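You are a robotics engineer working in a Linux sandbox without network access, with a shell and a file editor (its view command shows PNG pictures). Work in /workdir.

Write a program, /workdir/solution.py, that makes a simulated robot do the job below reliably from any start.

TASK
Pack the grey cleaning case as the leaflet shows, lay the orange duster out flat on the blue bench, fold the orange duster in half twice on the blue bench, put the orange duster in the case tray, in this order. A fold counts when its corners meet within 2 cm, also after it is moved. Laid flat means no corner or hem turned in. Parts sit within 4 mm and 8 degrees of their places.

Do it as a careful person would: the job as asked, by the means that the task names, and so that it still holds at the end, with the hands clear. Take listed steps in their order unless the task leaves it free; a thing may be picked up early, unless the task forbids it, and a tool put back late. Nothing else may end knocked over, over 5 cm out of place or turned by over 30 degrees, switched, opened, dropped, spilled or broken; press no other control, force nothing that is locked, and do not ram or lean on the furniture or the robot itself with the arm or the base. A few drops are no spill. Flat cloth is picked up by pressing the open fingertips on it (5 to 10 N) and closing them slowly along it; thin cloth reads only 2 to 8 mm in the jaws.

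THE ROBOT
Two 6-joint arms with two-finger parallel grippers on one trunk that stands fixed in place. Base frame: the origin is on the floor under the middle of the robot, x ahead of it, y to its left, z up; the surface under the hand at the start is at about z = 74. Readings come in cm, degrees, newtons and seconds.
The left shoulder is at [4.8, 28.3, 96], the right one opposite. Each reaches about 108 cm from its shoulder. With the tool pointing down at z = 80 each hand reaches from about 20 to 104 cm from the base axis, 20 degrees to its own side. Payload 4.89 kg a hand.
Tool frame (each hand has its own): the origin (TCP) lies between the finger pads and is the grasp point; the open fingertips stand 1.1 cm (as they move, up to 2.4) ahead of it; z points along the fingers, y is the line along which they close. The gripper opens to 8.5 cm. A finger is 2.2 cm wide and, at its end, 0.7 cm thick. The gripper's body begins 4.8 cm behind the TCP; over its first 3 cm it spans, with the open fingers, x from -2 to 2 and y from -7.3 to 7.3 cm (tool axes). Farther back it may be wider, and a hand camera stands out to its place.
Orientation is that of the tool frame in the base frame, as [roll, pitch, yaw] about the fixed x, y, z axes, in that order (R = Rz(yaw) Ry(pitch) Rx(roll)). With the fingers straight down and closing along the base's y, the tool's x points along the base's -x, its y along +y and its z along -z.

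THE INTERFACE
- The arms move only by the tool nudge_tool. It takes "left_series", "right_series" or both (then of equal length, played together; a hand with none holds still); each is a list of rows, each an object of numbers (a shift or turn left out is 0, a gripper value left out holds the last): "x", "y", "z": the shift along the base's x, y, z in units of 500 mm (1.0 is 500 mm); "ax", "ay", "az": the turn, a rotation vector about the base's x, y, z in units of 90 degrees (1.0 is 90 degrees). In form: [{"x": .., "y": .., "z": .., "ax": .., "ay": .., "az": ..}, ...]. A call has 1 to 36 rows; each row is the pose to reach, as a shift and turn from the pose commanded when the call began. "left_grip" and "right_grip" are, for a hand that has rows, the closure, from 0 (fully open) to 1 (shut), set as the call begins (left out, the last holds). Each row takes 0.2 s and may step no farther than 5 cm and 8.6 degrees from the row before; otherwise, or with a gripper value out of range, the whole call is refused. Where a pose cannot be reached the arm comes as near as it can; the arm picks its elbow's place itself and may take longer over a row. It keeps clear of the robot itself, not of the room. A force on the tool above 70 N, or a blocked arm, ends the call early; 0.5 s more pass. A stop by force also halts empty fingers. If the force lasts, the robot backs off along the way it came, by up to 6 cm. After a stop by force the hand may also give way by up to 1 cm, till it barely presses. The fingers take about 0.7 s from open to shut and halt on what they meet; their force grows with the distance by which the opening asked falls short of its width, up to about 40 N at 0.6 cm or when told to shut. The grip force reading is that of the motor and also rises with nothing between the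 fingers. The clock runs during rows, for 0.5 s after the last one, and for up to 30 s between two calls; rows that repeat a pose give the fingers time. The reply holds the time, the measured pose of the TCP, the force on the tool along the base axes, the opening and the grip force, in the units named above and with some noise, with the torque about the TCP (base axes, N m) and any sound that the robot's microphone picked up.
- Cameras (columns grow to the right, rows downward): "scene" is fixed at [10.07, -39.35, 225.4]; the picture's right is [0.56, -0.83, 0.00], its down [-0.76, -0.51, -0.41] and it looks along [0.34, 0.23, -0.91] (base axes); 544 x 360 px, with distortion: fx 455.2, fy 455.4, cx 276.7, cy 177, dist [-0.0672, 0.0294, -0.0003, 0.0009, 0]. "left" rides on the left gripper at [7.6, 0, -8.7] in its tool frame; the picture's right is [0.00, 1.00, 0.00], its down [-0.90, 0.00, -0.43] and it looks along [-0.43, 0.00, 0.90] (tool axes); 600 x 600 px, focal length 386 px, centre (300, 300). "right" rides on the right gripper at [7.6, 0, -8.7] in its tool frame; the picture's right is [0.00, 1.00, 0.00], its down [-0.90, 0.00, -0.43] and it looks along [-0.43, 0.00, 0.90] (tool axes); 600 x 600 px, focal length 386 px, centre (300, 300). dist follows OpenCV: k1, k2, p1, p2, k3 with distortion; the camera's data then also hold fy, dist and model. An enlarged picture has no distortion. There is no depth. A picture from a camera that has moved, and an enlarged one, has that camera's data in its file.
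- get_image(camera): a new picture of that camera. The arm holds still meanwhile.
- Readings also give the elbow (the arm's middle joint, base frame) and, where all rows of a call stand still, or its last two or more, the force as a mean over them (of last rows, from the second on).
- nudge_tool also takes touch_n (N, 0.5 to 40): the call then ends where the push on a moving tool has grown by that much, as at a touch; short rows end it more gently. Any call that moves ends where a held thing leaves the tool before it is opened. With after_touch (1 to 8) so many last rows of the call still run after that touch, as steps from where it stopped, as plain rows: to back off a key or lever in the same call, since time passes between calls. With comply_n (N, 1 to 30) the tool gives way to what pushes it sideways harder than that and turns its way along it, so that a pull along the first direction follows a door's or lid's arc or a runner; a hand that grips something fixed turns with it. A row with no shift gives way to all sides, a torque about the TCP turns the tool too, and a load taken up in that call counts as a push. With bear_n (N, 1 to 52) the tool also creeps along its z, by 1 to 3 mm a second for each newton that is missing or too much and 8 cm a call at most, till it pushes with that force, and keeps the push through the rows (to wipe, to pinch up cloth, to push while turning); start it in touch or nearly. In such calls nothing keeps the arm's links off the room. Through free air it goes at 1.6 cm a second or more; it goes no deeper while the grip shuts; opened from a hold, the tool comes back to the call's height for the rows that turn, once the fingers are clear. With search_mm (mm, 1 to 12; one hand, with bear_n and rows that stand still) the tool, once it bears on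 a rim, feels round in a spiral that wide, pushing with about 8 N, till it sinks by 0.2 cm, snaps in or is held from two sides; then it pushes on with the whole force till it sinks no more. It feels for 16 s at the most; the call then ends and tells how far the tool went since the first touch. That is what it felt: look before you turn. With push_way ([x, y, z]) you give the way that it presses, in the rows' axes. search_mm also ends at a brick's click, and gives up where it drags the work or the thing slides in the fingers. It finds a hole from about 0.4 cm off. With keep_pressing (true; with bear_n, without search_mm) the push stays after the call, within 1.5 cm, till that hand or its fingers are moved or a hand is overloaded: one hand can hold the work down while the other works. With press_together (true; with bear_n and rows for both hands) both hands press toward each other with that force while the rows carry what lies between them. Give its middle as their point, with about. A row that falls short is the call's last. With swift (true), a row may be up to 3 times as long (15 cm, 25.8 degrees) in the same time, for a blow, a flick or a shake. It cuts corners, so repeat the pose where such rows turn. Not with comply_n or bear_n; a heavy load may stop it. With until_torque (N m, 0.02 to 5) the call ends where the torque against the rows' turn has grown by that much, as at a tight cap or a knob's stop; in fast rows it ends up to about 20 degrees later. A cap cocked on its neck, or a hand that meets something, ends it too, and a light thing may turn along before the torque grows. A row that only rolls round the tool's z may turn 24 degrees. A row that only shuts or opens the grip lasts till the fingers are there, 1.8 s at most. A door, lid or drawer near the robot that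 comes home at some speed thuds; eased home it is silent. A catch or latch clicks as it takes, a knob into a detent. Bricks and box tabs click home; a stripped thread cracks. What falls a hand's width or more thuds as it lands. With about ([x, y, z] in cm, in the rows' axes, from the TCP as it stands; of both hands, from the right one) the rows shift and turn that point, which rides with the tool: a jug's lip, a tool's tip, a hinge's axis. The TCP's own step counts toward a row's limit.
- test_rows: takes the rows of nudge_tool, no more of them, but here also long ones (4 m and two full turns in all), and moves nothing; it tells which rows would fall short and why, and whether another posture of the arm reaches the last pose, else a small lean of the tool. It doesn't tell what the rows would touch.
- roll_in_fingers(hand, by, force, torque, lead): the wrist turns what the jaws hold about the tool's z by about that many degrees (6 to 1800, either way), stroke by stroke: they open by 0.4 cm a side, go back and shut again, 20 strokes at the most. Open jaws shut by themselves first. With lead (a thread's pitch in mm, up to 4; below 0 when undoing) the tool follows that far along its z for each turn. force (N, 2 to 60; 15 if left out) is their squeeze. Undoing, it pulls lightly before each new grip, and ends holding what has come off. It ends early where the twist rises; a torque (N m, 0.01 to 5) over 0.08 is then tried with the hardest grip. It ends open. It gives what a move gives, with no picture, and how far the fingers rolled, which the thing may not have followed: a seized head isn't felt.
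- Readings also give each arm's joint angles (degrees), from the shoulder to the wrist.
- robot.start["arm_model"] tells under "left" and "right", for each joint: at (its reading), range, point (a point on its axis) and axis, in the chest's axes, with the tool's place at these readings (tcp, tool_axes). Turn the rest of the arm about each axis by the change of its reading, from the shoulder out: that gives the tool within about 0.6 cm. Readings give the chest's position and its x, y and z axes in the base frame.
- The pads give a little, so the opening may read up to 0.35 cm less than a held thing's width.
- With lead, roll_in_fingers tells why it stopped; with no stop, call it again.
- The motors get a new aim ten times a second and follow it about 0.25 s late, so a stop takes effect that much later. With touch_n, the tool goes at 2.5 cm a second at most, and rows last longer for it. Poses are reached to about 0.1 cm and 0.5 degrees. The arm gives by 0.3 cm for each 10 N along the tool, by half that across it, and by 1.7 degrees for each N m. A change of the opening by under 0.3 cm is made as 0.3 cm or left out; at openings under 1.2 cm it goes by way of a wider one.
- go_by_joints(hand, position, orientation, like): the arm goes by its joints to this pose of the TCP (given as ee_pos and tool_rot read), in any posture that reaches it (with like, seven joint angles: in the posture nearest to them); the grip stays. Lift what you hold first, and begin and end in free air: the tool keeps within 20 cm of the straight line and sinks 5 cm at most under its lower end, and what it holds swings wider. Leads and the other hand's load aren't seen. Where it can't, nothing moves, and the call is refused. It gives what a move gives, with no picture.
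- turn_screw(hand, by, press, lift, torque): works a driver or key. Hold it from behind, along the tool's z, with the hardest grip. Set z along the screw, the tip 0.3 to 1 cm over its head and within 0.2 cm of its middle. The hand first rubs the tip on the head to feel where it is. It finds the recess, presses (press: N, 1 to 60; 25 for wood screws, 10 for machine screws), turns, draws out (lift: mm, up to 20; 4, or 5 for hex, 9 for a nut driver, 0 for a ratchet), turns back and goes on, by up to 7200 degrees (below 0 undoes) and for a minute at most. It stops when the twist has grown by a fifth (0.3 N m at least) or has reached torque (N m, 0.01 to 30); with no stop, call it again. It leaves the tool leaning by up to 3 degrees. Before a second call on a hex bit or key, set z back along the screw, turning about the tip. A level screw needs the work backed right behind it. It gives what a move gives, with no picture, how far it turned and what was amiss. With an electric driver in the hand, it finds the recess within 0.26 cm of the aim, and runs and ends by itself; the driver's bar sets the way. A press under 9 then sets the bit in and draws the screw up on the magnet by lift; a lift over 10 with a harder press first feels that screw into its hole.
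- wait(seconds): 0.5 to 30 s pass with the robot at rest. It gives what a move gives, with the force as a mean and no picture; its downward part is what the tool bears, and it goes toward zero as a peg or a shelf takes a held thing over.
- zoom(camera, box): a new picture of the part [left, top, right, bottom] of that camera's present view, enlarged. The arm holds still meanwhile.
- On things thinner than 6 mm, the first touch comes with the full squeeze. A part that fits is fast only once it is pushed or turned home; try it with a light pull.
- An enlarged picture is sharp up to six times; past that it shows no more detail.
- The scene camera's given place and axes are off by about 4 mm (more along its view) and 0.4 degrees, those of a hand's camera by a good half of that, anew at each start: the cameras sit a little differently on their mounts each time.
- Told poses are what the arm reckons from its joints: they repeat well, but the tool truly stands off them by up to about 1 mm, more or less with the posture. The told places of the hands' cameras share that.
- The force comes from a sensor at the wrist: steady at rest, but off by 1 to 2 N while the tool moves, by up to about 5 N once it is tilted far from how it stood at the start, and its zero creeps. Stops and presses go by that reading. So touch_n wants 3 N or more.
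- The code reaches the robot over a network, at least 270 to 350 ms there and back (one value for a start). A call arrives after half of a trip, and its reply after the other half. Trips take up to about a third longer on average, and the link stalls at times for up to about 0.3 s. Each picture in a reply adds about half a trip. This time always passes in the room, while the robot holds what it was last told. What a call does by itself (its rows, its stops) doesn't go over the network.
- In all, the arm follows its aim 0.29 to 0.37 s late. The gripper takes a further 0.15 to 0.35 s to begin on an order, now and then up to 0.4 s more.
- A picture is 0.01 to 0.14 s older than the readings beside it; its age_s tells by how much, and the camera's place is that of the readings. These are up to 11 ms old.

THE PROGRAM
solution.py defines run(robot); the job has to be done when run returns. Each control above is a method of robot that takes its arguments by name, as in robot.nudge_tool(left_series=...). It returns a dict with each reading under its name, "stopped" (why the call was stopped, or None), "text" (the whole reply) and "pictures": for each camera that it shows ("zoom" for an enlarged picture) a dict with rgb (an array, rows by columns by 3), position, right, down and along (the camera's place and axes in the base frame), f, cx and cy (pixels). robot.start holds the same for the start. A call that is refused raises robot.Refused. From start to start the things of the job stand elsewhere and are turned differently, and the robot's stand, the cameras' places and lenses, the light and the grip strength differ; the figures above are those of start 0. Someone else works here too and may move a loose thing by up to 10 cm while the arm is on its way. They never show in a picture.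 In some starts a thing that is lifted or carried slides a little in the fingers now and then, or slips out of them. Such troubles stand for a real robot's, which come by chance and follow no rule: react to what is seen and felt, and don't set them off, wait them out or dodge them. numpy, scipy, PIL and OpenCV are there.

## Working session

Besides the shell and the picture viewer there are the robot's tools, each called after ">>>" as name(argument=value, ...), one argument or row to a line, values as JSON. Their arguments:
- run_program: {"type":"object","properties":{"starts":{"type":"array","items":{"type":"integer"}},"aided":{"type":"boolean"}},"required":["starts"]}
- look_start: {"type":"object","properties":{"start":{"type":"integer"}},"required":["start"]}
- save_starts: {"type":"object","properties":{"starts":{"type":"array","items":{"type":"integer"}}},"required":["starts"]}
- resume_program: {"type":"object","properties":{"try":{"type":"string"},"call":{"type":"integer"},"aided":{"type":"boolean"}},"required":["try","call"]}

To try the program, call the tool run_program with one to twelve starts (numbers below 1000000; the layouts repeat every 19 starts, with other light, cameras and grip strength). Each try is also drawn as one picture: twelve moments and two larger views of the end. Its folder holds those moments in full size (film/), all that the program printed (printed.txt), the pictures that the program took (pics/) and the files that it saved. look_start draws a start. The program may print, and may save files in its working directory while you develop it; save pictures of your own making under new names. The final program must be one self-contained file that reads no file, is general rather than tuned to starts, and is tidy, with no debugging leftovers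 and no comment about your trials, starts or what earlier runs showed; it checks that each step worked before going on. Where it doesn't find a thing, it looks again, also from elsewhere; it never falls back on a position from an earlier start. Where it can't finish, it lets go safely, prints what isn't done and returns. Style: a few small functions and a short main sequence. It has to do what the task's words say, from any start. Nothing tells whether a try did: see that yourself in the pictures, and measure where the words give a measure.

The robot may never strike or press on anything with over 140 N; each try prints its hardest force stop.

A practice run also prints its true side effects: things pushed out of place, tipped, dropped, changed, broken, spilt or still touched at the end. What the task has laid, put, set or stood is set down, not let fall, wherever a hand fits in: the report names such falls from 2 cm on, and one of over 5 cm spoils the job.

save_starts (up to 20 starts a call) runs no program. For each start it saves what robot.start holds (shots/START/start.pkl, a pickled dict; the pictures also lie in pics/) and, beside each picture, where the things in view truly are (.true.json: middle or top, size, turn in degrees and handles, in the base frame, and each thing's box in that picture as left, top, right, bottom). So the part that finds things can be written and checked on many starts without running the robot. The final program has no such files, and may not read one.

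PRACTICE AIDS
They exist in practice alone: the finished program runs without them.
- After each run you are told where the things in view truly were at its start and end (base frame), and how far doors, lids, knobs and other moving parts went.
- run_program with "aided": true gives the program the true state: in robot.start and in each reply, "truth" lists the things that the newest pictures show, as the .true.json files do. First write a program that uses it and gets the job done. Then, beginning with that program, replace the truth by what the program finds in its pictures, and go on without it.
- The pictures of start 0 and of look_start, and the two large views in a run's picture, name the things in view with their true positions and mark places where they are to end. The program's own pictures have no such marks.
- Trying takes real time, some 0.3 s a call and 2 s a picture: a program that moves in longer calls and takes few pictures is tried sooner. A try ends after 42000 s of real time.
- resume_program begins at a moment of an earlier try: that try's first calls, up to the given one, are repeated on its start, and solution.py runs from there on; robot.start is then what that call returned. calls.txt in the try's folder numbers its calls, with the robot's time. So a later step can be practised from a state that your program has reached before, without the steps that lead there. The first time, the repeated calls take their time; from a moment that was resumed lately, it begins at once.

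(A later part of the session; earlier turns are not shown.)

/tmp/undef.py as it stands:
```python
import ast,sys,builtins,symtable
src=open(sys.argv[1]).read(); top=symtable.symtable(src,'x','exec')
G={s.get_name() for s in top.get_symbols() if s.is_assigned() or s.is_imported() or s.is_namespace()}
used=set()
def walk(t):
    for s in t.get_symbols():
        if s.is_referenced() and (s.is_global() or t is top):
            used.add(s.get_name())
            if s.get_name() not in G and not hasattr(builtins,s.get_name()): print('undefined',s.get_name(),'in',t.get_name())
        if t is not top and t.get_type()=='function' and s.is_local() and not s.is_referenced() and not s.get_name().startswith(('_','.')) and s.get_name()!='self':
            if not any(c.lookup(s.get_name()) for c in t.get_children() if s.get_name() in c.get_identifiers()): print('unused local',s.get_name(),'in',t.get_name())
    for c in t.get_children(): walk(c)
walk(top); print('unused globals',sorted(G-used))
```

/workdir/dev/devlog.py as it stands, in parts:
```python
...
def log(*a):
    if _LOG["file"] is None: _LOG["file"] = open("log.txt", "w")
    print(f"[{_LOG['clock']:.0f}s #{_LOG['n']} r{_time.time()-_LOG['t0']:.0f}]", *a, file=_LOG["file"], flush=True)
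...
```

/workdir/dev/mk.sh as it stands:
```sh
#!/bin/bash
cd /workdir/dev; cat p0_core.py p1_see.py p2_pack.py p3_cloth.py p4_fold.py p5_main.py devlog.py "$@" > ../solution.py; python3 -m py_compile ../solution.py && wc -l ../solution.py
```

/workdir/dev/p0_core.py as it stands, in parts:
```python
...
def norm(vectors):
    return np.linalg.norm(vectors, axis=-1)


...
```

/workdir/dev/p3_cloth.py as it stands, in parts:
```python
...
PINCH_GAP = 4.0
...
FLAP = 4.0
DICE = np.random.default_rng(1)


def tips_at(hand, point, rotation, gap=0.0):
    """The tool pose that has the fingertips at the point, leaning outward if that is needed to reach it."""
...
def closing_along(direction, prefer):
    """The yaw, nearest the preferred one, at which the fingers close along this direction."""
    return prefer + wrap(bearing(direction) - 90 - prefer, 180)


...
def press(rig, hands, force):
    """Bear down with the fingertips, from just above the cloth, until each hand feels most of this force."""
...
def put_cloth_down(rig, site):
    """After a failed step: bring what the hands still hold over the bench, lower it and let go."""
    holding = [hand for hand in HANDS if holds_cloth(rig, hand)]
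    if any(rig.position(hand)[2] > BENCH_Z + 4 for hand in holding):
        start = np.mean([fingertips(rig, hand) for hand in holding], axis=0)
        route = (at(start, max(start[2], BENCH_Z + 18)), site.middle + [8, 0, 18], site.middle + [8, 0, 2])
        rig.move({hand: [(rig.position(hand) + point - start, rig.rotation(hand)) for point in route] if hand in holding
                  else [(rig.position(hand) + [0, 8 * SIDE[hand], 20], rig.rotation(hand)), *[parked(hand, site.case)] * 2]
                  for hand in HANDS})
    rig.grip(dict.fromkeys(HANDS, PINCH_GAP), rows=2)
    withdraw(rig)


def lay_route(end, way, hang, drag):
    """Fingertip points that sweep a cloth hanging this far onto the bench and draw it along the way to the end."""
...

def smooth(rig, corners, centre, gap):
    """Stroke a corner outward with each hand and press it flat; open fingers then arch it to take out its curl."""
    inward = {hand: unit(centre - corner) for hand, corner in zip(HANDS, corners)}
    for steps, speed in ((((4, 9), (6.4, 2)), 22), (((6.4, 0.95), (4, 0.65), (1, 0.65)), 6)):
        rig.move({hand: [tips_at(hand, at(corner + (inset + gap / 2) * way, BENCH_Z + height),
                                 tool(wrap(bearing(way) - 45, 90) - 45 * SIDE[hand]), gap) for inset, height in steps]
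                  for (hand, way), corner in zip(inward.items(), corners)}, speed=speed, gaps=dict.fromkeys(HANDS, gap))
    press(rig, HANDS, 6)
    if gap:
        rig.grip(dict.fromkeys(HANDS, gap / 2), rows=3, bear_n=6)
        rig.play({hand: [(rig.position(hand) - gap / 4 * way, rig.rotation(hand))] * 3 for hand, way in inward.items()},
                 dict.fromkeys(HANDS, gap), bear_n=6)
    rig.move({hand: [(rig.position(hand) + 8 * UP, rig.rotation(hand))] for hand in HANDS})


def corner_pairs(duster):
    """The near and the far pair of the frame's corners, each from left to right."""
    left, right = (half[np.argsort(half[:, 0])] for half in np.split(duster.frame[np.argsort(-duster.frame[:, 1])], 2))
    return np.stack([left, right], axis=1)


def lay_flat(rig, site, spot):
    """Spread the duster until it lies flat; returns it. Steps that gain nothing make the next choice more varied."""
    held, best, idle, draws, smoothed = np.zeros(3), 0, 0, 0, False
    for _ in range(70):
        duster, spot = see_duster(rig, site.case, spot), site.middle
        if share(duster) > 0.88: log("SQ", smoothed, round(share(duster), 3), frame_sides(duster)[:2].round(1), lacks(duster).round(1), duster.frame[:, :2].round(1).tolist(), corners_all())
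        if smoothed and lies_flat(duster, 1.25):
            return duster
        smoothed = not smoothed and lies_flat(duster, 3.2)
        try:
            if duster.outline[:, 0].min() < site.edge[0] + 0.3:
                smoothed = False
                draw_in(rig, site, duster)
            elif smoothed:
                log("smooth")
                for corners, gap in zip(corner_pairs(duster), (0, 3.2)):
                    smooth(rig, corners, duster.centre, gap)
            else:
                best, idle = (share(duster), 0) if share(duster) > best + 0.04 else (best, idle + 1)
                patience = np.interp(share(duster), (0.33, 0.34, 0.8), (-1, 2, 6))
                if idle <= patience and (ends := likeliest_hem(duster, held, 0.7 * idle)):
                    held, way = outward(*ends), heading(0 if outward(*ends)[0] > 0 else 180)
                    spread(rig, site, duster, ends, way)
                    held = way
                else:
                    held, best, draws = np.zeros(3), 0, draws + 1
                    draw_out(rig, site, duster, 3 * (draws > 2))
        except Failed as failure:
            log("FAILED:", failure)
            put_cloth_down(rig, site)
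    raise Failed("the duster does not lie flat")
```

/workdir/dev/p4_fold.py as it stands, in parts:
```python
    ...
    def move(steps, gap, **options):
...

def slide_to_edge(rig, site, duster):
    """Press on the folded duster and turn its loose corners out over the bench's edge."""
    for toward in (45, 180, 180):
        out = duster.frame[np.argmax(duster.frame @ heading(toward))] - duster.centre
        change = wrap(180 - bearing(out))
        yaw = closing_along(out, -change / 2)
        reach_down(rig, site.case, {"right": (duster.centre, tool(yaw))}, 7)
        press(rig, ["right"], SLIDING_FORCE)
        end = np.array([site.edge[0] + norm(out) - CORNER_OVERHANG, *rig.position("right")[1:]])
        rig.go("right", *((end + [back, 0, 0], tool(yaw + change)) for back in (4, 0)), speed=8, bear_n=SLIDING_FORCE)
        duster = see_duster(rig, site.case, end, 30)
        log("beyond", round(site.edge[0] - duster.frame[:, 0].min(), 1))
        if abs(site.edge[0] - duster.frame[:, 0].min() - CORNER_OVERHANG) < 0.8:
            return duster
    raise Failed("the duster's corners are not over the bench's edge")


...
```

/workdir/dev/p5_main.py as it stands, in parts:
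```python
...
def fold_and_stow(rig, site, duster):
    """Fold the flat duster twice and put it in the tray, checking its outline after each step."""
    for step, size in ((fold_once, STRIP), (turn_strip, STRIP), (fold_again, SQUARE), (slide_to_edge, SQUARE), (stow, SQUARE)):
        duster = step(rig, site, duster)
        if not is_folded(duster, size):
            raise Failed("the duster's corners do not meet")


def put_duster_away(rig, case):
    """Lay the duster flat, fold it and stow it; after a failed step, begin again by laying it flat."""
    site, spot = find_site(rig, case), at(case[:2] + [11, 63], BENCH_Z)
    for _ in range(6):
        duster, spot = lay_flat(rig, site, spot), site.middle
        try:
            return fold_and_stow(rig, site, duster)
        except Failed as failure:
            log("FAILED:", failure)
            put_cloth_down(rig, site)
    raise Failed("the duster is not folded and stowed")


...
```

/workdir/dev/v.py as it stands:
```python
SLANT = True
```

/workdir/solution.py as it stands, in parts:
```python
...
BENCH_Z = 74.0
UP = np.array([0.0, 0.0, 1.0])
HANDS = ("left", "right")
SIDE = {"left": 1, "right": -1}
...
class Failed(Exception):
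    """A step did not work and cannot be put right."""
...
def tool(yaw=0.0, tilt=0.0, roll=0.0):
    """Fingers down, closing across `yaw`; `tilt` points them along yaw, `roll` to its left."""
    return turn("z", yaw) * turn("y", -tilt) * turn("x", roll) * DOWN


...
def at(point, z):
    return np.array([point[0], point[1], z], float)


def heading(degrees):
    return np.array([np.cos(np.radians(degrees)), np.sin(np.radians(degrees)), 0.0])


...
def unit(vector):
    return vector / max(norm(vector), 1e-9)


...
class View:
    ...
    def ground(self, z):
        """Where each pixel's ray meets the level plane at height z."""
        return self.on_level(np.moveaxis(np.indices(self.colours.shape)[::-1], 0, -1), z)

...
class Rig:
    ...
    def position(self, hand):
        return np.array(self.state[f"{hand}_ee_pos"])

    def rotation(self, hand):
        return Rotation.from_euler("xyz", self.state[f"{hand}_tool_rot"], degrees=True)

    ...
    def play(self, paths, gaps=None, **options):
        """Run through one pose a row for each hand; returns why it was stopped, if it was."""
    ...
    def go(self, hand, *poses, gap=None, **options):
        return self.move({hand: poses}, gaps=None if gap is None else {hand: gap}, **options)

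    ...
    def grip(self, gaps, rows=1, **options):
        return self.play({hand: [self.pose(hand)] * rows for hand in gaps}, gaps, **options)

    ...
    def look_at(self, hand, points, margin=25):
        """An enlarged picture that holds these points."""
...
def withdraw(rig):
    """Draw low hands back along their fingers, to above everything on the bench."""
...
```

```bash
cd /workdir; cat dev/helpers/cp.py; ls runs/077_start78/pics | sed -n 1,400p | tr '\n' ' ' | cut -c1-2500
```

```text
import sys,re,glob,json,cv2,numpy as np
# cp.py out cols size RUN:first:last ... : top views of the duster at each look, rectified (robot at bottom), with true corners
def views(run):
    d=f'/workdir/runs/{run}'
    looks=[int(l.split()[0]) for l in open(d+'/calls.txt') if re.search(r'get_image|zoom',l)]
    tr={}
    try:
        for l in open(d+'/truth.jsonl'):
            n,t=json.loads(l); tr[n]=t
    except FileNotFoundError: pass
    pics=sorted(glob.glob(d+'/pics/*.png'),key=lambda f:int(f.split('/')[-1].split('_')[0]))
    pics=pics[len(pics)-len(looks):]
    return [(n,p,tr.get(n)) for n,p in zip(looks,pics)]
def rect(p,t,size,span=48):
    j=json.load(open(p[:-4]+'.json')); im=cv2.imread(p)
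    du=[x for x in t or [] if x['name']=='orange duster']
    A=np.array([j['right'],j['down'],j['along']]); pos=np.array(j['position'])
    if du: c=np.array(du[0]['own_corners']); m=np.array(du[0].get('center') or du[0].get('centre') or du[0].get('position') or c.mean(axis=0))[:2]
    else:
        c=[]; b,g,r=im.astype(float).transpose(2,0,1); v,u=np.nonzero((r>1.9*b+20)&(g>1.2*b)&(r>1.2*g))
        if not len(u): return None
        ray=np.array([(np.median(u)-j['cx'])/j['f'],(np.median(v)-j['cy'])/j['f'],1])@A; m=(pos+ray*(74-pos[2])/ray[2])[:2]
    s=span/size; v,u=np.indices((size,size)); P=np.dstack([m[0]+(size/2-v)*s,m[1]+(size/2-u)*s,0*u+74.2])
    L=(P-pos)@A.T
    out=cv2.remap(im,(j['cx']-.5+j['f']*L[...,0]/L[...,2]).astype('f'),(j['cy']-.5+j['f']*L[...,1]/L[...,2]).astype('f'),cv2.INTER_LINEAR)
    for k,q in enumerate(c):
        px=(int(size/2-(q[1]-m[1])/s),int(size/2-(q[0]-m[0])/s))
        cv2.circle(out,px,3,[(0,0,255),(0,160,0),(255,0,0),(0,0,0)][k],-1)
    return out,(du[0]['lies_open'] if du else '')
if __name__=='__main__':
    cols,size=int(sys.argv[2]),int(sys.argv[3]); ims=[]
    for a in sys.argv[4:]:
        run,first,last=a.split(':')
        for n,p,t in views(run):
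            if int(first)<=n<=int(last) and 'zoom' not in p:
                r=rect(p,t,size)
                if r is None: continue
                cv2.putText(r[0],f'{run.split("start")[1]}#{n} {r[1]}',(2,12),0,0.42,(255,255,255),1); ims.append(r[0])
    while len(ims)%cols: ims.append(np.zeros_like(ims[0]))
    cv2.imwrite('/workdir/view/'+sys.argv[1]+'.png',np.vstack([np.hstack(ims[i:i+cols]) for i in range(0,len(ims),cols)]))
000_left.json 000_left.png 000_right.json 000_right.png 000_scene.json 000_scene.png 002_right.json 002_right.png 005_zoom.json 005_zoom.png 007_zoom.json 007_zoom.png 010_zoom.json 010_zoom.png 012_zoom.json 012_zoom.png 016_left.json 016_left.png 017_right.json 017_right.png 021_zoom.json 021_zoom.png 029_right.json 029_right.png 037_right.json 037_right.png 039_left.json 039_left.png 040_right.json 040_right.png 043_zoom.json 043_zoom.png 057_left.json 057_left.png 058_right.json 058_right.png 061_zoom.json 061_zoom.png 068_right.json 068_right.png 076_right.json 076_right.png 079_left.json 079_left.png 080_right.json 080_right.png 083_zoom.json 083_zoom.png 093_left.json 093_left.png 094_right.json 094_right.png 097_zoom.json 097_zoom.png 1005_right.json 1005_right.png 1006_zoom.json 1006_zoom.png 1008_zoom.json 1008_zoom.png 1010_zoom.json 1010_zoom.png 1019_right.json 1019_right.png 1020_zoom.json 1020_zoom.png 1022_right.json 1022_right.png 1038_right.json 1038_right.png 1039_zoom.json 1039_zoom.png 1041_zoom.json 1041_zoom.png 1043_zoom.json 1043_zoom.png 104_right.json 104_right.png 111_right.json 111_right.png 113_left.json 113_left.png 114_right.json 114_right.png 117_zoom.json 117_zoom.png 134_right.json 134_right.png 141_right.json 141_right.png 143_left.json 143_left.png 144_right.json 144_right.png 147_zoom.json 147_zoom.png 158_left.json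 158_left.png 159_right.json 159_right.png 162_zoom.json 162_zoom.png 168_right.json 168_right.png 175_right.json 175_right.png 177_left.json 177_left.png 178_right.json 178_right.png 181_zoom.json 181_zoom.png 188_left.json 188_left.png 189_right.json 189_right.png 192_zoom.json 192_zoom.png 209_left.json 209_left.png 210_right.json 210_right.png 213_right.json 213_right.png 215_right.json 215_right.png 217_zoom.json 217_zoom.png 233_right.json 233_right.png 244_left.json 244_left.png 245_right.json 245_right.png 247_zoom.json 247_zoom.png 254_right.json 254_right.png 260_right.json 260_right.png 262_right.json 262_right.png 264_left.json 264_left.png 275_right.json 275_right.png 298_right.json 298_right.png 314_right.json 314_right.png 332_right.json 332_right.png 345_right.json 345_right.png 362_right.json 362_right.png 378_right.json 378_right.png 388_right.json 388_right.png 404_right.json 404_right.png 420_right.json 420_right.png 429_right.json 429_right.png 443_right.json 443_right.png 459_right.json 459_right.png 469_right.json 469_right.png 485_right.json 485_right.png 500_right.json 500_right.png 
```

```bash
cd /workdir; python3 dev/helpers/cp.py a 6 250 077_start78:280:470 077_start87:330:560
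```

```text
(no output)
```

View /workdir/view/a.png

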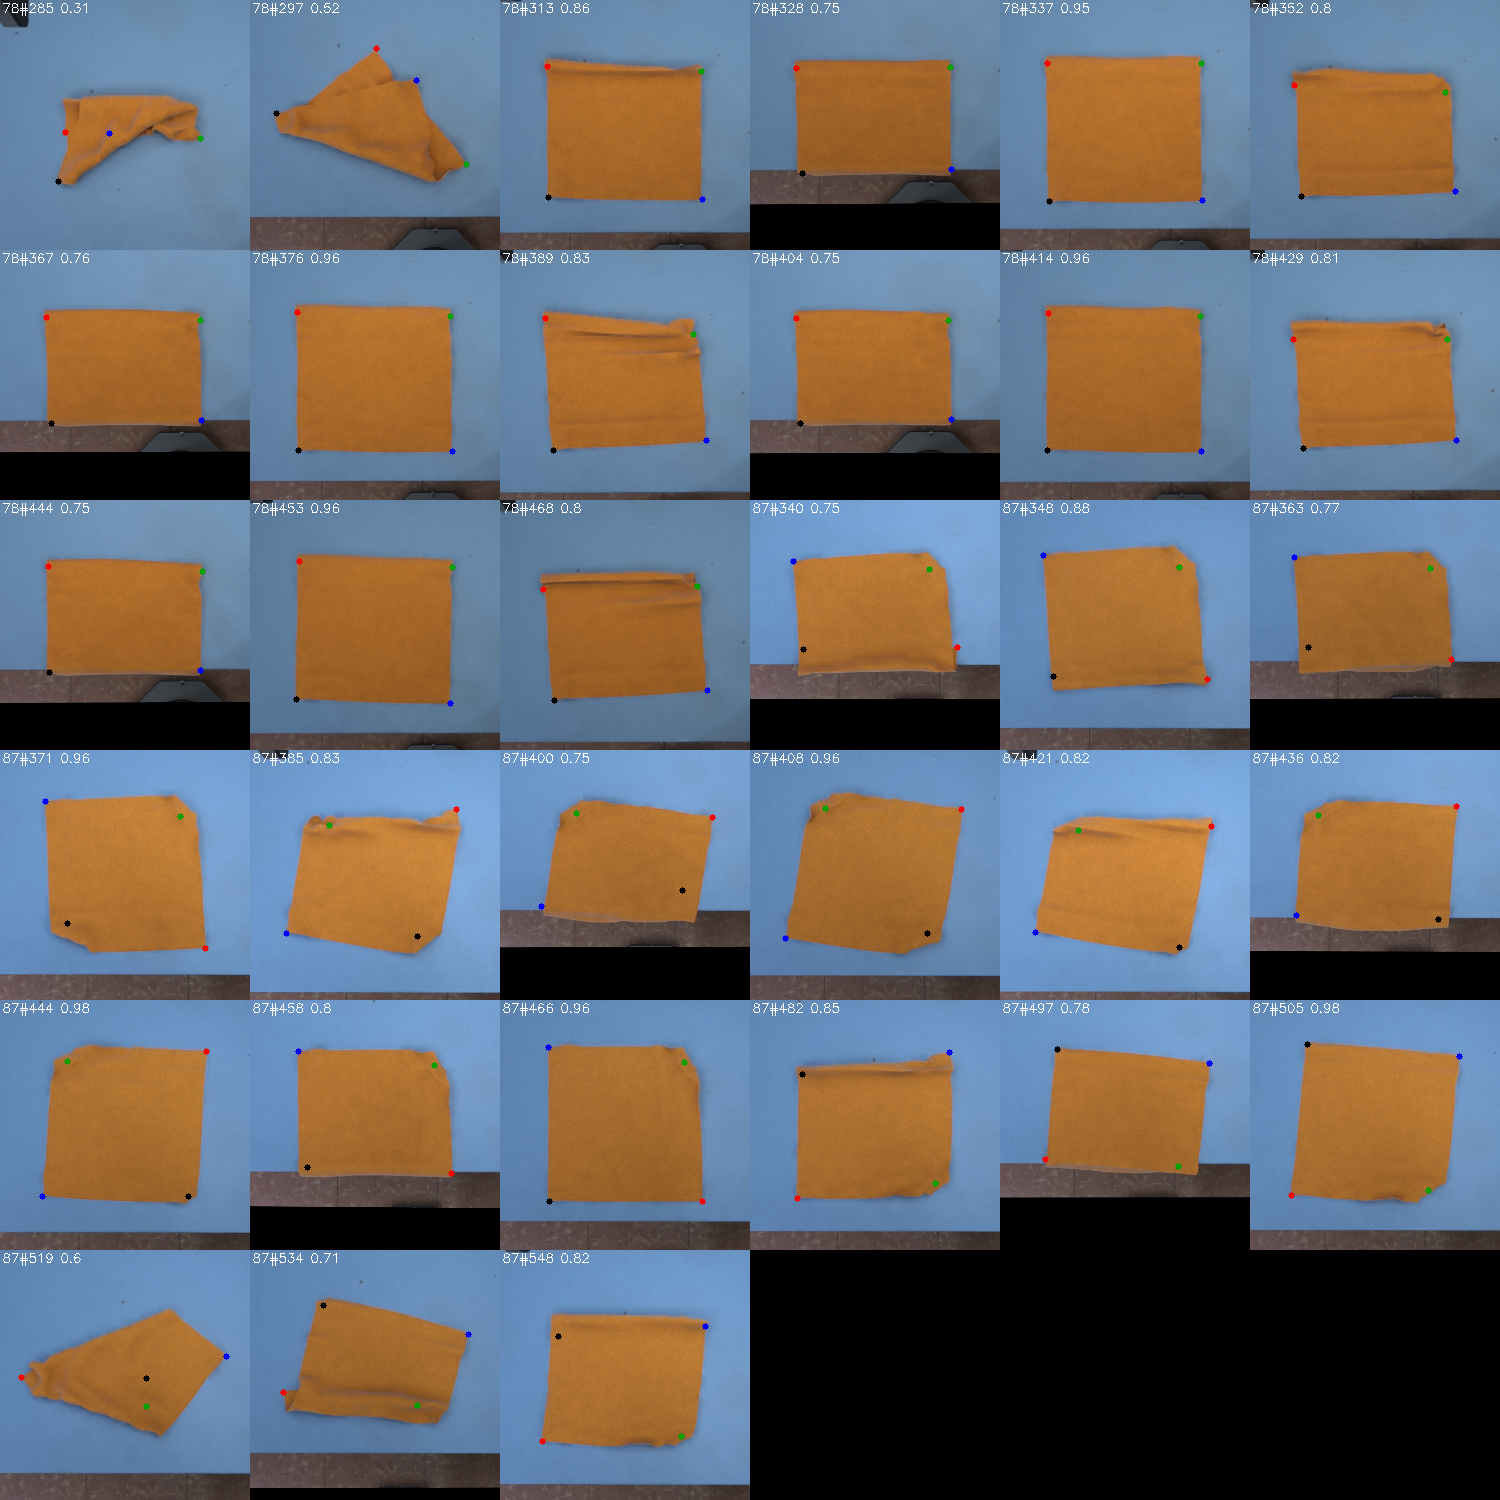

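```bash
cd /workdir; cat > /tmp/blk.py <<'E'
import re,glob,numpy as np,ast
rows=[]
for run in sorted(glob.glob('/workdir/runs/07[0-7]_*')):
    try: L=open(run+'/log.txt').read().split('\n')
    except: continue
    txt={}
    try:
        for blk in re.split(r'(?m)^#',open(run+'/texts.txt').read())[1:]:
            txt[int(blk.split()[0])]=blk
    except: pass
    for i,l in enumerate(L):
        m=re.search(r'#(\d+) r\d+\] hem \S+ \S+ (\[\[.*)',l)
        if not m or i+1>=len(L): continue
        nxt=L[i+1]
        if 'pinched' not in nxt and 'hands do not get' not in nxt: continue
        a,b=np.array(ast.literal_eval(m[2]))
        out=np.cross(b-a,[0,0,1]); out/=np.linalg.norm(out)
        l_,r_=(b,a) if out[0]>0 else (a,b)
        l_=l_-4*out; r_=r_-4*out
        u=(r_-l_)/np.linalg.norm(r_-l_); l_=l_+2.3*u; r_=r_-2.3*u
        n0=int(m[1]); n1=int(re.search(r'#(\d+)',nxt)[1])
        meet=[k for k in range(n0,n1+6) if 'meet the other arm' in txt.get(k,'')]
        far,near,s=(l_,r_,1) if l_[0]>r_[0] else (r_,l_,-1)
        sh=np.array([6,42*s,0]); d=(far-sh)[:2]; d/=np.linalg.norm(d); e=(near-sh)[:2]
        clear=-s*(d[0]*e[1]-d[1]*e[0])
        rows.append((round(clear,1),run.split('/')[-1],n0,l_[:2].round(0),r_[:2].round(0),'FAIL' if 'hands do not' in nxt else 'ok',meet[:3]))
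rows.sort(key=lambda r:r[0])
print(len(rows))
for r in rows[:45]: print(*r)
print([r for r in rows[45:] if r[5]=='FAIL' or r[6]])
E
python3 /tmp/blk.py
```

```text
389
5.5 077_start78 854 [66. 29.] [43. 28.] ok []
6.0 073_start61 390 [64. 31.] [40. 29.] ok []
6.1 073_start61 315 [65. 27.] [41. 27.] ok []
6.8 073_start60 190 [69. 22.] [49. 21.] FAIL [191, 194, 195]
7.0 077_start87 289 [76. 21.] [55. 20.] FAIL [290, 292, 293]
7.1 077_start87 307 [76. 21.] [55. 20.] FAIL [308, 310, 311]
8.2 072_start50 283 [73. 19.] [49. 19.] ok []
8.2 073_start75 517 [63. 21.] [40. 21.] ok []
8.2 077_start77 301 [67. 30.] [44. 26.] ok []
8.7 072_start56 154 [64. 12.] [46. 11.] FAIL [155]
10.1 072_start43 328 [59.  7.] [76.  7.] ok []
10.4 072_start56 190 [66.  2.] [48.  2.] FAIL [191, 194]
10.7 072_start47 551 [ 47. -22.] [ 47. -41.] ok []
10.7 072_start49 180 [74.  0.] [59. -3.] ok []
11.5 072_start50 499 [52.  2.] [70. -0.] ok []
11.5 073_start62 430 [78.  8.] [54.  7.] ok []
11.9 072_start41 177 [70. 21.] [51. 15.] ok []
12.1 073_start60 206 [68. 22.] [50. 15.] ok []
12.2 077_start82 233 [58.  4.] [81.  3.] ok []
12.4 073_start61 426 [65.  7.] [41.  7.] ok []
12.5 077_start84 206 [60.  1.] [83. -0.] ok []
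12.6 072_start47 582 [63. 22.] [46. 14.] ok []
12.7 072_start50 177 [76. 22.] [61. 13.] ok []
12.7 077_start87 444 [54. -1.] [77. -2.] ok []
12.9 072_start40 240 [68. 10.] [46.  7.] ok []
12.9 072_start46 488 [80.  3.] [57.  1.] ok []
13.0 072_start55 159 [48. 14.] [52. -0.] ok []
13.3 072_start56 369 [48. 18.] [52.  3.] ok []
13.7 077_start82 199 [61. 22.] [78. 19.] ok []
14.0 072_start56 160 [48. 13.] [51. -3.] ok []
14.0 077_start77 216 [67. 11.] [44.  7.] ok []
14.0 077_start85 163 [61. 19.] [42. 12.] ok []
14.1 073_start57 330 [65.  4.] [43.  1.] ok []
14.2 072_start50 248 [48.  1.] [73. -1.] ok []
14.5 073_start66 433 [49. 25.] [52.  6.] ok []
14.6 073_start58 386 [51. 31.] [51.  9.] ok []
15.0 072_start56 175 [44. 16.] [60. 11.] ok []
15.0 073_start62 307 [59. 31.] [62. 13.] ok []
15.1 077_start77 317 [46. 10.] [60.  2.] ok []
15.2 077_start78 714 [46. 29.] [46.  5.] ok []
15.4 077_start77 286 [49. 14.] [63.  6.] ok []
15.5 072_start55 221 [58. 13.] [41.  5.] ok []
15.6 072_start46 541 [59. 21.] [82. 19.] ok []
15.6 073_start60 385 [59. 26.] [65. 11.] ok []
15.6 077_start78 790 [47. 29.] [47.  6.] ok []
[(np.float64(15.7), '077_start87', 301, array([56., 22.]), array([57.,  2.]), 'FAIL', [302]), (np.float64(16.2), '077_start87', 319, array([56., 22.]), array([58.,  2.]), 'FAIL', [320])]
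```

```bash
cd /workdir; cat dev/helpers/sl.py; cat dev/p1_see.py | sed -n 1,400p
```

```text
import sys; sys.path.insert(0,'/tmp')
from ft import *
for tag in sys.argv[1:]:
  out=[]
  for name,r,wide,zoom in records(tag,['two']):
    run=f'{tag}_start{name}'; V=cp.views(run)
    mount=np.array(eval(re.search(r'PACKED (\[.*?\]) (\[.*\])',open(f'/workdir/runs/{run}/log.txt').read())[2]))
    tint=S['bench_tint'](pic([p for n,p,t in V if 'right' in p][4])['rgb'])
    z=74.0; way=S['heading'](45)
    d,_=S['trace'](wide,74.2)
    corner=S['at'](d.frame[np.argmax(d.frame@way)],z)
    res=[]
    for v in [wide]+[S['View'](pic(p),tint,mount,[]) for n,p,t in [v for v in V if v[0]>r['call']][:2]]:
        P=v.ground(z)[v.warm>0.5]; P=P[(abs(np.cross(way,P-corner)[:,2])<2.5)&(S['norm'](P-corner)<9)]
        tip=P[np.argmax(P@way)]
        res.append([((tip-v.position)@way)/(v.position[2]-z),(tip-corner)@way])
    res=np.array(res); h=[(res[2,1]-res[k,1])/(res[2,0]-res[k,0]) for k in (0,1)]
    c=np.array(r['corners']); top=c[np.argmax(c[:,2])]; bot=c[np.argmin(c[:,2])]
    fin=[json.loads(l) for l in open(f'/workdir/runs/{run}/cycles.jsonl')]; fin=[x['miss'] for x in fin if x['cycle']==r['cycle'] and x['stage']=='tray']
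    out.append((top[2],f"{name} miss {r['miss']} {fin} top z {top[2]-z:.1f} setback {(corner-top)@way:.1f} bot {(corner-bot)@way:.1f} | par,prot {np.round(res,2).tolist()} h {np.round(h,2).tolist()}"))
  for l in sorted(out): print(l[1])

# ---------------------------------------------------------------- the parts and the case

# sections: (from, to, radius, colours) up from the foot; mark: its telling colour and that colour's height;
# socket: its place along the row; hole: the socket's half widths; hold: the fingertips' height on it.
Part = namedtuple("Part", "name sections mark socket hole hold")
CAN, TUBE, JAR, BRUSH, BOTTLE, VIAL = PARTS = (
    Part("contact cleaner can", ((0, 9.1, 2.25, (RED,)), (9.1, 9.55, 2.2, (WHITE,)), (9.55, 12.45, 2.05, (RED,))),
         (RED, 8.0), 9.65, (2.35, 2.35), 7.5),
    Part("swab tube", ((0, 7.6, 1.25, (GREEN,)), (7.6, 8.8, 1.36, (WHITE,))),
         (GREEN, 3.8), 5.05, (1.35, 1.35), 6.2),
    Part("polish jar", ((0, 4.2, 2.0, (YELLOW,)), (4.2, 5.5, 2.08, (DARK, WHITE))),
         (YELLOW, 2.1), 0.7, (2.1, 2.1), 3.5),
    Part("dusting brush", ((0, 8.5, 0.65, (DARK,)), (8.5, 10.05, 0.6, (WHITE, DARK)), (10.05, 12.2, 0.5, (YELLOW,))),
         (YELLOW, 11.1), -3.3, (0.7, 0.9), 7.0),
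    Part("spirit bottle", ((0, 5.7, 1.7, (WHITE,)), (5.7, 8.2, 0.9, (BLUE,))),
         (BLUE, 7.3), -6.9, (1.8, 1.8), 3.7),
    Part("dial oil vial", ((0, 5.1, 0.85, (BROWN, DARK, ORANGE)), (5.1, 7.8, 0.63, (DARK,))),
         (BROWN, 4.2), -10.6, (0.94, 0.94), 3.6),
)
CASE_SIZE, TRAY_SIZE = np.array([28.0, 25.0]), np.array([20.0, 24.2])
CASE_TOP, SOCKET_FLOOR, TRAY_FLOOR = BENCH_Z + 3.6, BENCH_Z + 0.55, BENCH_Z + 0.4
SOCKET_ROW, TRAY_MIDDLE = 10.3, -3.6

# Where a part is: the middle of its foot and the direction to its cap.
Place = namedtuple("Place", "foot axis")


def length(part):
    return part.sections[-1][1]


def radius(part):
    return 0.8 if part is BRUSH else max(section[2] for section in part.sections)


def stands(place):
    return place.axis[2] > 0.7


def middle(part, place):
    return place.foot + place.axis * length(part) / 2


def either_way(part, place):
    """The place, and for a lying part also the same place end for end."""
    return [place] if stands(place) else [place, Place(place.foot + place.axis * length(part), -place.axis)]


def solids(part, place, extra=0.0):
    """The rim points of each of the part's sections."""
    first = unit(np.cross(place.axis, [0.1, 0.2, 0.3]))
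    rim = ring(24)[:, :2] @ np.array([first, np.cross(place.axis, first)])
    return [np.concatenate([place.foot + level * place.axis + (size + extra) * rim
                            for level in (low - extra, high + extra)]) for low, high, size, _ in part.sections]


def colour_worth(colours):
    """What each colour counts where a section of these colours should show."""
    worth = np.zeros(GREY + 1)
    worth[[BENCH, GREY]] = -0.4, 0.2 if DARK in colours else -0.6
    worth[list(colours)] = 1
    return worth


def likeness(view, part, place):
    """How well the picture shows the part there (up to 1), and how much of it is in view."""
    bodies = solids(part, place)
    outline = view.pixels(np.concatenate(bodies))
    halo = max(int(0.35 * view.focal / norm(view.position - place.foot)), 5)
    low = np.maximum(outline.min(axis=0) - halo - 1, 0).astype(int)
    high = np.minimum(outline.max(axis=0) + halo + 2, view.colours.shape[::-1]).astype(int)
    if (high - low < 3).any():
        return 0.0, 0.0
    seen = view.colours[low[1]:high[1], low[0]:high[0]]
    drawn = np.zeros_like(seen)
    level = (view.position - place.foot) @ place.axis
    for index in np.argsort([-abs(level - (section[0] + section[1]) / 2) for section in part.sections]):
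        view.fill(drawn, bodies[index], index + 2, low)
    fringe, around = (cv2.dilate(drawn, np.ones((2 * size + 1,) * 2, np.uint8)) > 0 for size in (1, halo))
    drawn[around & ~fringe] = 1
    counts = np.bincount((drawn * 11 + seen).ravel(), minlength=55).reshape(5, 11)[1:len(bodies) + 2]
    counts[:, UNSEEN] = 0
    areas = counts.sum(axis=1) + 1e-6
    right = np.array([row @ colour_worth(section[3]) for row, section in zip(counts[1:], part.sections)])
    weights = areas[1:] ** 0.5
    alone = counts[0, [BENCH, GREY]].sum() / areas[0]
    score = (right / areas[1:]) @ weights / weights.sum() * (0.15 + 0.85 * alone)
    return score, min(areas[1:].sum() / cv2.contourArea(cv2.convexHull(outline.astype(np.float32))), 1.0)


def joint_likeness(views, part, place):
    scores, shares = np.transpose([likeness(view, part, place) for view in views])
    return scores @ shares / max(shares.sum(), 0.7)


def best_likeness(views, part, place):
    """The joint likeness, allowing each camera to be off by a few millimetres."""
    shifts = [Place(place.foot + [x, y, 0], place.axis) for x, y in product((-0.3, -0.15, 0, 0.15, 0.3), repeat=2)]
    scores, shares = np.transpose([max(likeness(view, part, shifted) for shifted in shifts) for view in views])
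    return scores @ shares / max(shares.sum(), 0.7)


def fit_part(views, part, place, halvings, free=False):
    """Move a guessed place over the bench, or `free` in space, till it fits best; returns score and place."""
    centre = middle(part, place)

    def placed(values):
        axis = Rotation.from_rotvec(values[3:], degrees=True).apply(place.axis)
        return Place(centre + values[:3] - axis * length(part) / 2, axis)

    steps = [0.6, 0.6, 0.6 * free, 8 * free, 8 * free, 0 if stands(place) else 6]
    best, values = climb(lambda trial: joint_likeness(views, part, placed(trial)), np.zeros(6), steps, halvings)
    return best, placed(values)


def guesses(view, part, floor):
    """For each patch of the part's telling colour, a list of standing places and one of lying places."""
    colour, level = part.mark
    blur = 0.3 * radius(part) * view.focal / (view.position[2] - floor)
    patch = cv2.GaussianBlur((view.colours == colour).astype(np.float32), (0, 0), blur) > 0.25
    for pixel in cv2.connectedComponentsWithStats(patch.astype(np.uint8))[3][1:]:
        yield [Place(at(view.on_level(pixel, floor + level + more), floor), UP) for more in (-1.5, 0, 1.5)]
        yield [Place(view.on_level(pixel, floor + radius(part)) - axis * level, axis) for axis in ring(36)]


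def find_part(views, part, allowed, free=False):
    """The part's best fit (score, place) in these pictures; `allowed` tells where its middle may be."""
    fits = []
    for view, floor in product(views, (BENCH_Z, CASE_TOP)[:1 + free]):
        groups = [[place for place in group if allowed(middle(part, place))] for group in guesses(view, part, floor)]
        for group in list(filter(None, groups))[:24]:
            fits.append(fit_part(views, part, max(group, key=lambda place: likeness(view, part, place)[0]), 1))
    places = [fit_part(views, part, place, 3, free)[1]
              for _, rough in sorted(fits, key=lambda fit: -fit[0])[:3] for place in either_way(part, rough)]
    score, place = max(((best_likeness(views, part, place), place) for place in places),
                       key=lambda fit: fit[0], default=(0, None))
    log(f"find {part.name} {score:.2f}", place and np.round([*middle(part, place), *place.axis], 1))
    return score, place


def blank_out(view, part, place):
    """Hide a known part, so that it is not taken for another."""
    for body in solids(part, place, 0.3):
        view.fill(view.colours, body, UNSEEN)


def in_case(case, points):
    """Base-frame places of points given from the case's middle; case is (x, y, yaw)."""
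    return turn("z", case[2]).apply(points) + at(case, 0)


def over_case(case, points, size=CASE_SIZE, centre=0.0):
    """Whether the points lie over the case, or over another rectangle of it."""
    local = (np.asarray(points)[..., :2] - case[:2]) @ turn("z", case[2]).as_matrix()[:2, :2]
    return (abs(local - [centre, 0]) < size / 2).all(axis=-1)


def seat(case, part):
    """The part's place in its socket."""
    return Place(in_case(case, [SOCKET_ROW, part.socket, SOCKET_FLOOR]), UP)


def shows_seated(view, case, part):
    """Whether the part's telling colour shows above its socket."""
    colour, level = part.mark
    level = max(level, CASE_TOP - SOCKET_FLOOR + 0.6)
    size = next(size for _, high, size, _ in part.sections if high > level)
    flank = seat(case, part).foot + level * UP + 0.9 * size * ring(24)
    share = np.mean(view.sample(view.colours, flank + [[[0, 0, -0.3]], [[0, 0, 0]], [[0, 0, 0.3]]]) == colour)
    log(f"seated {part.name} {share:.2f}")
    return share > 0.08


def socket_rims(parts):
    """Points on the sockets' rims, from the case's middle, and their outward directions."""
    points, outward = [], []
    for part in parts:
        if part is BRUSH:
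            normals = np.repeat(ring(4), 3, axis=0)
            offsets = normals * [*part.hole, 0] + np.cross(UP, normals) * np.tile([-0.35, 0, 0.35], 4)[:, None]
        else:
            normals = ring(40)
            offsets = normals * part.hole[0]
        points.append(offsets + [SOCKET_ROW, part.socket, CASE_TOP])
        outward.append(normals)
    return np.concatenate(points), np.concatenate(outward)


def rim_contrast(view, case, parts, width):
    """How much lighter the case is just outside the sockets' rims than just inside."""
    points, outward = socket_rims(parts)
    outer, inner = (view.sample(view.grey, in_case(case, points + sign * width * outward), 1) for sign in (1, -1))
    usable = (view.sample(view.colours, in_case(case, points + width * outward)) != UNSEEN) & (inner > 0)
    return float(np.mean(np.clip((outer - inner) / (outer + 5), -0.3, 0.3) * usable))


def rim_edges(view, case, parts):
    """Pixels at which the sockets' rims show, with the rim points they belong to."""
    points, outward = socket_rims(parts)
    steps = np.arange(-0.25, 0.251, 0.01)
    lines = in_case(case, (points[:, None] + steps[:, None] * outward[:, None]).reshape(-1, 3))
    lines = lines.reshape(len(points), -1, 3)
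    grey = view.sample(view.grey, lines, 1)
    rise = (grey[:, 10:] - grey[:, :-10]) / (grey[:, -8:].mean(axis=1, keepdims=True) + 5)
    peak = rise.max(axis=1, keepdims=True)
    weights = np.maximum(rise - 0.7 * peak, 0) + 1e-9
    offsets = weights @ steps[5:-5] / weights.sum(axis=1)
    good = (peak[:, 0] > 0.09) & (peak[:, 0] < 0.75) & (abs(offsets) < 0.17)
    good &= (view.sample(view.colours, lines) != UNSEEN).all(axis=1)
    return view.pixels(in_case(case, points + offsets[:, None] * outward))[good], points[good], outward[good]


def rim_errors(view, edges, case):
    pixels, points, outward = edges
    seen = view.on_level(pixels, CASE_TOP)
    return np.sum((seen - in_case(case, points)) * turn("z", case[2]).apply(outward), axis=1)


def fit_case(view, guess, parts, span=1.5):
    """The case's place from the rims of these parts' empty sockets, and the rims' contrast."""
    pivot = np.array([SOCKET_ROW, np.mean([part.socket for part in parts]), 0])
    start = in_case(guess, pivot)[:2]

    def placed(values):
        return np.array([*(values[:2] - turn("z", values[2]).apply(pivot)[:2]), values[2]])

    shifts = np.arange(-span, span + 0.01, 0.25)
    grid = [np.array([*start, guess[2]]) + (x, y, 0) for x, y in product(shifts, shifts)]
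    values = max(grid, key=lambda trial: rim_contrast(view, placed(trial), parts, 0.2))
    turning = 1.5 if len(parts) > 1 else 0
    for width in (0.2, 0.1):
        _, values = climb(lambda trial: rim_contrast(view, placed(trial), parts, width),
                          values, [width, width, turning], 2)
    for _ in range(2):
        edges = rim_edges(view, placed(values), parts)
        if len(edges[0]) < 8:
            return guess, 0.0
        values = least_squares(lambda trial: np.append(rim_errors(view, edges, placed(trial)),
                                                       0.03 * (trial[2] - guess[2])),
                               values, loss="soft_l1", f_scale=0.02).x
    return placed(values), rim_contrast(view, placed(values), parts, 0.1)


def calibrate(views, case):
    """The camera's true mounting and the case's place, from the sockets seen from several poses."""
    edges = [rim_edges(view, fit_case(view, case, PARTS)[0], PARTS) for view in views]

    def errors(values):
        for view in views:
            view.remount(values[:6])
        misses = np.concatenate([rim_errors(view, edge, values[6:]) for view, edge in zip(views, edges)])
        return np.append(0.05 * np.arctan(misses / 0.05), 0.25 * values[:6])

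    fit = least_squares(errors, [0] * 6 + [*case])
    log("calibration", np.round(fit.x, 3), np.std(fit.fun), np.mean(fit.fun), len(fit.fun))
    return fit.x[:6], fit.x[6:]


class Plan:
    """A grid of cells on a level plane, to lay pictures out as seen from above."""

    def __init__(self, low=(20, -85), high=(110, 80), cell=0.5):
        self.low, self.cell = np.array(low, float), cell
        self.cells = np.stack(np.meshgrid(*(np.arange(a, b, cell) for a, b in zip(low, high)), indexing="ij"), axis=-1)

    def points(self, z):
        return np.dstack([self.cells, np.full(self.cells.shape[:2], z)])

    def colours(self, views, z):
        return np.array([view.sample(view.colours, self.points(z)) for view in views])

    def value(self, image, points):
        index = np.clip(np.rint((np.asarray(points)[..., :2] - self.low) / self.cell), 0, np.array(image.shape) - 1)
        return image[tuple(np.moveaxis(index.astype(int), -1, 0))]

    def outline(self, points):
        """The cells inside the convex outline of these points."""
        index = np.rint((np.asarray(points)[:, :2] - self.low) / self.cell).astype(np.int32)
        return cv2.fillConvexPoly(np.zeros(self.cells.shape[:2], np.uint8), cv2.convexHull(index[:, ::-1].copy()), 1) > 0

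    def opened(self, mask, size):
        """The mask without what is narrower than size."""
        return cv2.morphologyEx(mask.astype(np.uint8), cv2.MORPH_OPEN, np.ones((int(size / self.cell) | 1,) * 2)) > 0

    def distance(self, mask):
        """How far each cell is from the mask."""
        return distance_transform_edt(~mask) * self.cell if mask.any() else np.full(mask.shape, 99.0)


def largest(mask):
    """The largest connected patch of the mask."""
    count, labels, stats, _ = cv2.connectedComponentsWithStats(mask.astype(np.uint8))
    return labels == 1 + np.argmax(stats[1:, cv2.CC_STAT_AREA]) if count > 1 else mask


def find_case(view):
    """The case's rough place from a picture that shows all of it, or None."""
    plan = Plan(cell=0.4)
    colours = plan.colours([view], CASE_TOP - 1)[0]
    offsets = Plan((-22, -22), (22.2, 22.2), plan.cell).cells
    fits = []
    for yaw in range(-40, 41, 2):
        inside, around = (over_case(np.array([0, 0, yaw]), offsets, CASE_SIZE + extra) for extra in (0.5, 4))
        seen, dark, seen_around, bare = (
            cv2.filter2D(mask.astype(np.float32), -1, zone / zone.sum()) for mask, zone in (
                (colours != UNSEEN, inside), (np.isin(colours, (DARK, GREY)), inside),
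                (colours != UNSEEN, around & ~inside), (colours == BENCH, around & ~inside)))
        merit = dark / np.maximum(seen, 0.85) * bare / np.maximum(seen_around, 0.7)
        fits.append((merit.max(), *plan.cells.reshape(-1, 2)[np.argmax(merit)], yaw))
    log("find case", np.round(max(fits), 2))
    return np.array(max(fits)[1:]) if max(fits)[0] > 0.55 else None


def mark_case(view, case):
    """Tell the case's plain grey from the darker things on it."""
    plain = (view.colours == DARK) & over_case(case, view.ground(CASE_TOP - 1), CASE_SIZE + 1)
    if plain.any():
        view.colours[plain & (view.grey > 0.68 * np.median(view.grey[plain]))] = GREY


class Survey:
    """The bench top, the loose parts on it and the room around them, from pictures taken high up."""

    def __init__(self, views, case, parts):
        self.plan = plan = Plan()
        self.case = case
        bare = (plan.colours(views, BENCH_Z) == BENCH).any(axis=0)
        top = plan.outline(plan.cells[largest(plan.opened(bare, 2.5)) | over_case(case, plan.cells, CASE_SIZE + 6)])
        self.inside = plan.distance(~top) - plan.distance(top)
        self.walls = over_case(case, plan.cells) & ~over_case(case, plan.cells, TRAY_SIZE - 0.6, TRAY_MIDDLE)
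        self.places = {part: seat(case, part) for part in PARTS if part not in parts}
        for view in views:
            self.tidy(view, None)
        for part in parts:
            score, place = find_part(views, part, lambda point: plan.value(self.inside, point) > -1.5)
            if score > 0.43:
                self.places[part] = place
                for view in views:
                    blank_out(view, part, place)
        covered = ~bare & (plan.colours(views, BENCH_Z) != UNSEEN).any(axis=0)
        self.taken = plan.opened(covered & (self.inside > 1) & ~over_case(case, plan.cells, CASE_SIZE + 4), 1.5)

    def tidy(self, view, wanted):
        """Hide in a picture the room beyond the bench, the duster and the known parts but the wanted one."""
        beyond = self.plan.value(self.inside, view.ground(BENCH_Z)) < 0.8
        view.colours[beyond & np.isin(view.colours, (DARK, BROWN, WHITE, ORANGE))] = UNSEEN
        kernel = np.ones((int(view.focal / (view.position[2] - BENCH_Z)) * 2 + 1,) * 2, np.uint8)
        duster = cv2.dilate(cv2.erode((view.colours == ORANGE).astype(np.uint8), kernel), kernel, iterations=2)
        view.colours[(duster > 0) & np.isin(view.colours, (ORANGE, BROWN))] = BENCH
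        mark_case(view, self.case)
        for part in self.places.keys() - {wanted}:
            blank_out(view, part, self.places[part])
        return view

    def footprint(self, part):
        return self.plan.outline(np.concatenate(solids(part, self.places[part])))

    def room(self, part, low=False):
        """How far each cell is from the things other than this part; `low` counts the case's walls too."""
        taken = self.taken | self.walls & low
        for other in self.places.keys() - {part}:
            taken |= self.footprint(other)
        return self.plan.distance(taken)
```

```bash
cd /workdir/dev; cp p3_cloth.py old_p3_c13.txt; cp p4_fold.py old_p4_c13.txt; python3 - <<'E'
import re
def sub(f,a,b):
    s=open(f).read(); assert s.count(a)==1,(f,a,s.count(a)); open(f,'w').write(s.replace(a,b))
s=open('p3_cloth.py').read()
i=s.index('def smooth('); j=s.index('def corner_pairs(')
s=s[:i]+'''def smooth(rig, corners, centre, arch):
    """Stroke a corner outward with each hand, press it flat, and arch it between the fingers to take out its curl."""
    gap, inward = 3.2, {hand: unit(centre - corner) for hand, corner in zip(HANDS, corners)}
    for steps, speed in ((((5.6, 9), (8, 2)), 22), (((8, 0.95), (5.6, 0.65), (2.6, 0.65)), 6)):
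        rig.move({hand: [tips_at(hand, at(corner + inset * way, BENCH_Z + height), tool(closing_along(way, -90 * SIDE[hand])), gap)
                         for inset, height in steps] for (hand, way), corner in zip(inward.items(), corners)},
                 speed=speed, gaps=dict.fromkeys(HANDS, gap))
    press(rig, HANDS, 6)
    rig.grip(dict.fromkeys(HANDS, gap - arch), rows=3, bear_n=6)
    rig.play({hand: [(rig.position(hand) - arch / 2 * way, rig.rotation(hand))] * 3 for hand, way in inward.items()},
             dict.fromkeys(HANDS, gap), bear_n=6)
    rig.move({hand: [(rig.position(hand) + 8 * UP, rig.rotation(hand))] for hand in HANDS})


'''+s[j:]
open('p3_cloth.py','w').write(s)
sub('p3_cloth.py','''                for corners, gap in zip(corner_pairs(duster), (0, 3.2)):
                    smooth(rig, corners, duster.centre, gap)''','''                for corners, arch in zip(corner_pairs(duster), (1.1, 1.6)):
                    smooth(rig, corners, duster.centre, arch)''')
sub('p3_cloth.py','    for _ in range(70):\n','    while rig.state["clock"] < TIME_LIMIT:\n')
sub('p3_cloth.py','''    rig.grip(dict.fromkeys(HANDS, PINCH_GAP), rows=2)
    withdraw(rig)
''','''    rig.grip(dict.fromkeys(HANDS, PINCH_GAP), rows=2)
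    if rig.position("left")[1] < rig.position("right")[1] + 15:
        rig.move({hand: [(rig.position(hand) + [0, 10 * SIDE[hand], 2], rig.rotation(hand))] for hand in HANDS})
    withdraw(rig)
''')
sub('p3_cloth.py','"""After a failed step: bring what the hands still hold over the bench, lower it and let go."""','"""After a failed step: bring what the hands still hold over the bench, lower it, let go and part the hands."""')
sub('p3_cloth.py','DICE = np.random.default_rng(1)\n','DICE = np.random.default_rng(1)\n# Seconds on the robot\'s clock after which the job is given up.\nTIME_LIMIT = 8000.0\n')
sub('p4_fold.py','''def slide_to_edge(rig, site, duster):
    """Press on the folded duster and turn its loose corners out over the bench's edge."""
''','''def corner_height(rig, duster):
    """How high the folded duster's loose corners stand, from their shift between a steep and a slanting view."""
    way, sights = heading(45), []
    corner = at(duster.frame[np.argmax(duster.frame @ way)], BENCH_Z)
    for back, height, tilt in ((9, 17, 10), (20, 11, 32)):
        rig.go("right", *((corner - back * way + level * UP, tool(45, tilt)) for level in (21, height)), settle=1)
        view = rig.look_at("right", [corner + UP], 70)
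        points = view.ground(BENCH_Z)[view.warm > 0.5] - corner
        reach = np.max(points[(abs(np.cross(way, points)[:, 2]) < 2.5) & (norm(points) < 9)] @ way, initial=-9)
        sights.append((reach, (reach - (view.position - corner) @ way) / (view.position[2] - BENCH_Z)))
    withdraw(rig)
    shift, slant = np.diff(sights, axis=0)[0]
    log("corner height", round(shift / slant, 2))
    return shift / slant


def slide_to_edge(rig, site, duster):
    """Press on the folded duster and turn its loose corners out over the bench's edge."""
''')
sub('p5_main.py','''            raise Failed("the duster's corners do not meet")
''','''            raise Failed("the duster's corners do not meet")
        if step is fold_again and rig.state["clock"] < TIME_LIMIT / 2 and corner_height(rig, duster) > 1.5:
            raise Failed("the duster's corners stand apart")
''')
sub('p5_main.py','    for _ in range(6):\n','    while True:\n')
sub('p5_main.py','''            put_cloth_down(rig, site)
    raise Failed("the duster is not folded and stowed")
''','''            put_cloth_down(rig, site)
''')
sub('p3_cloth.py','raise Failed("the duster does not lie flat")','raise Failed("the duster is not laid flat, folded and stowed in time")')
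E
echo "SLANT = False" > v.py; cat p5_main.py; ./mk.sh wrap.py v.py; python3 /tmp/undef.py ../solution.py | grep -v "unused local"
```

```text
# ---------------------------------------------------------------- the job

def fold_and_stow(rig, site, duster):
    """Fold the flat duster twice and put it in the tray, checking its outline after each step."""
    for step, size in ((fold_once, STRIP), (turn_strip, STRIP), (fold_again, SQUARE), (slide_to_edge, SQUARE), (stow, SQUARE)):
        duster = step(rig, site, duster)
        if not is_folded(duster, size):
            raise Failed("the duster's corners do not meet")
        if step is fold_again and rig.state["clock"] < TIME_LIMIT / 2 and corner_height(rig, duster) > 1.5:
            raise Failed("the duster's corners stand apart")


def put_duster_away(rig, case):
    """Lay the duster flat, fold it and stow it; after a failed step, begin again by laying it flat."""
    site, spot = find_site(rig, case), at(case[:2] + [11, 63], BENCH_Z)
    while True:
        duster, spot = lay_flat(rig, site, spot), site.middle
        try:
            return fold_and_stow(rig, site, duster)
        except Failed as failure:
            log("FAILED:", failure)
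            put_cloth_down(rig, site)


def run(robot):
    rig = Rig(robot)
    try:
        put_duster_away(rig, pack(rig))
        print("Done: the case is packed and the folded duster lies in its tray.")
    except Failed as failure:
        print(f"Not done: {failure}.")
    rig.grip({hand: min(rig.gap(hand) + 1.5, OPEN) for hand in HANDS}, rows=2)
    withdraw(rig)
1730 ../solution.py
unused globals ['BOTTLE', 'CAN', 'JAR', 'TUBE', 'VIAL', 'cloth_truth', 'corners_from', 'fold_truth', 'resumed']
```

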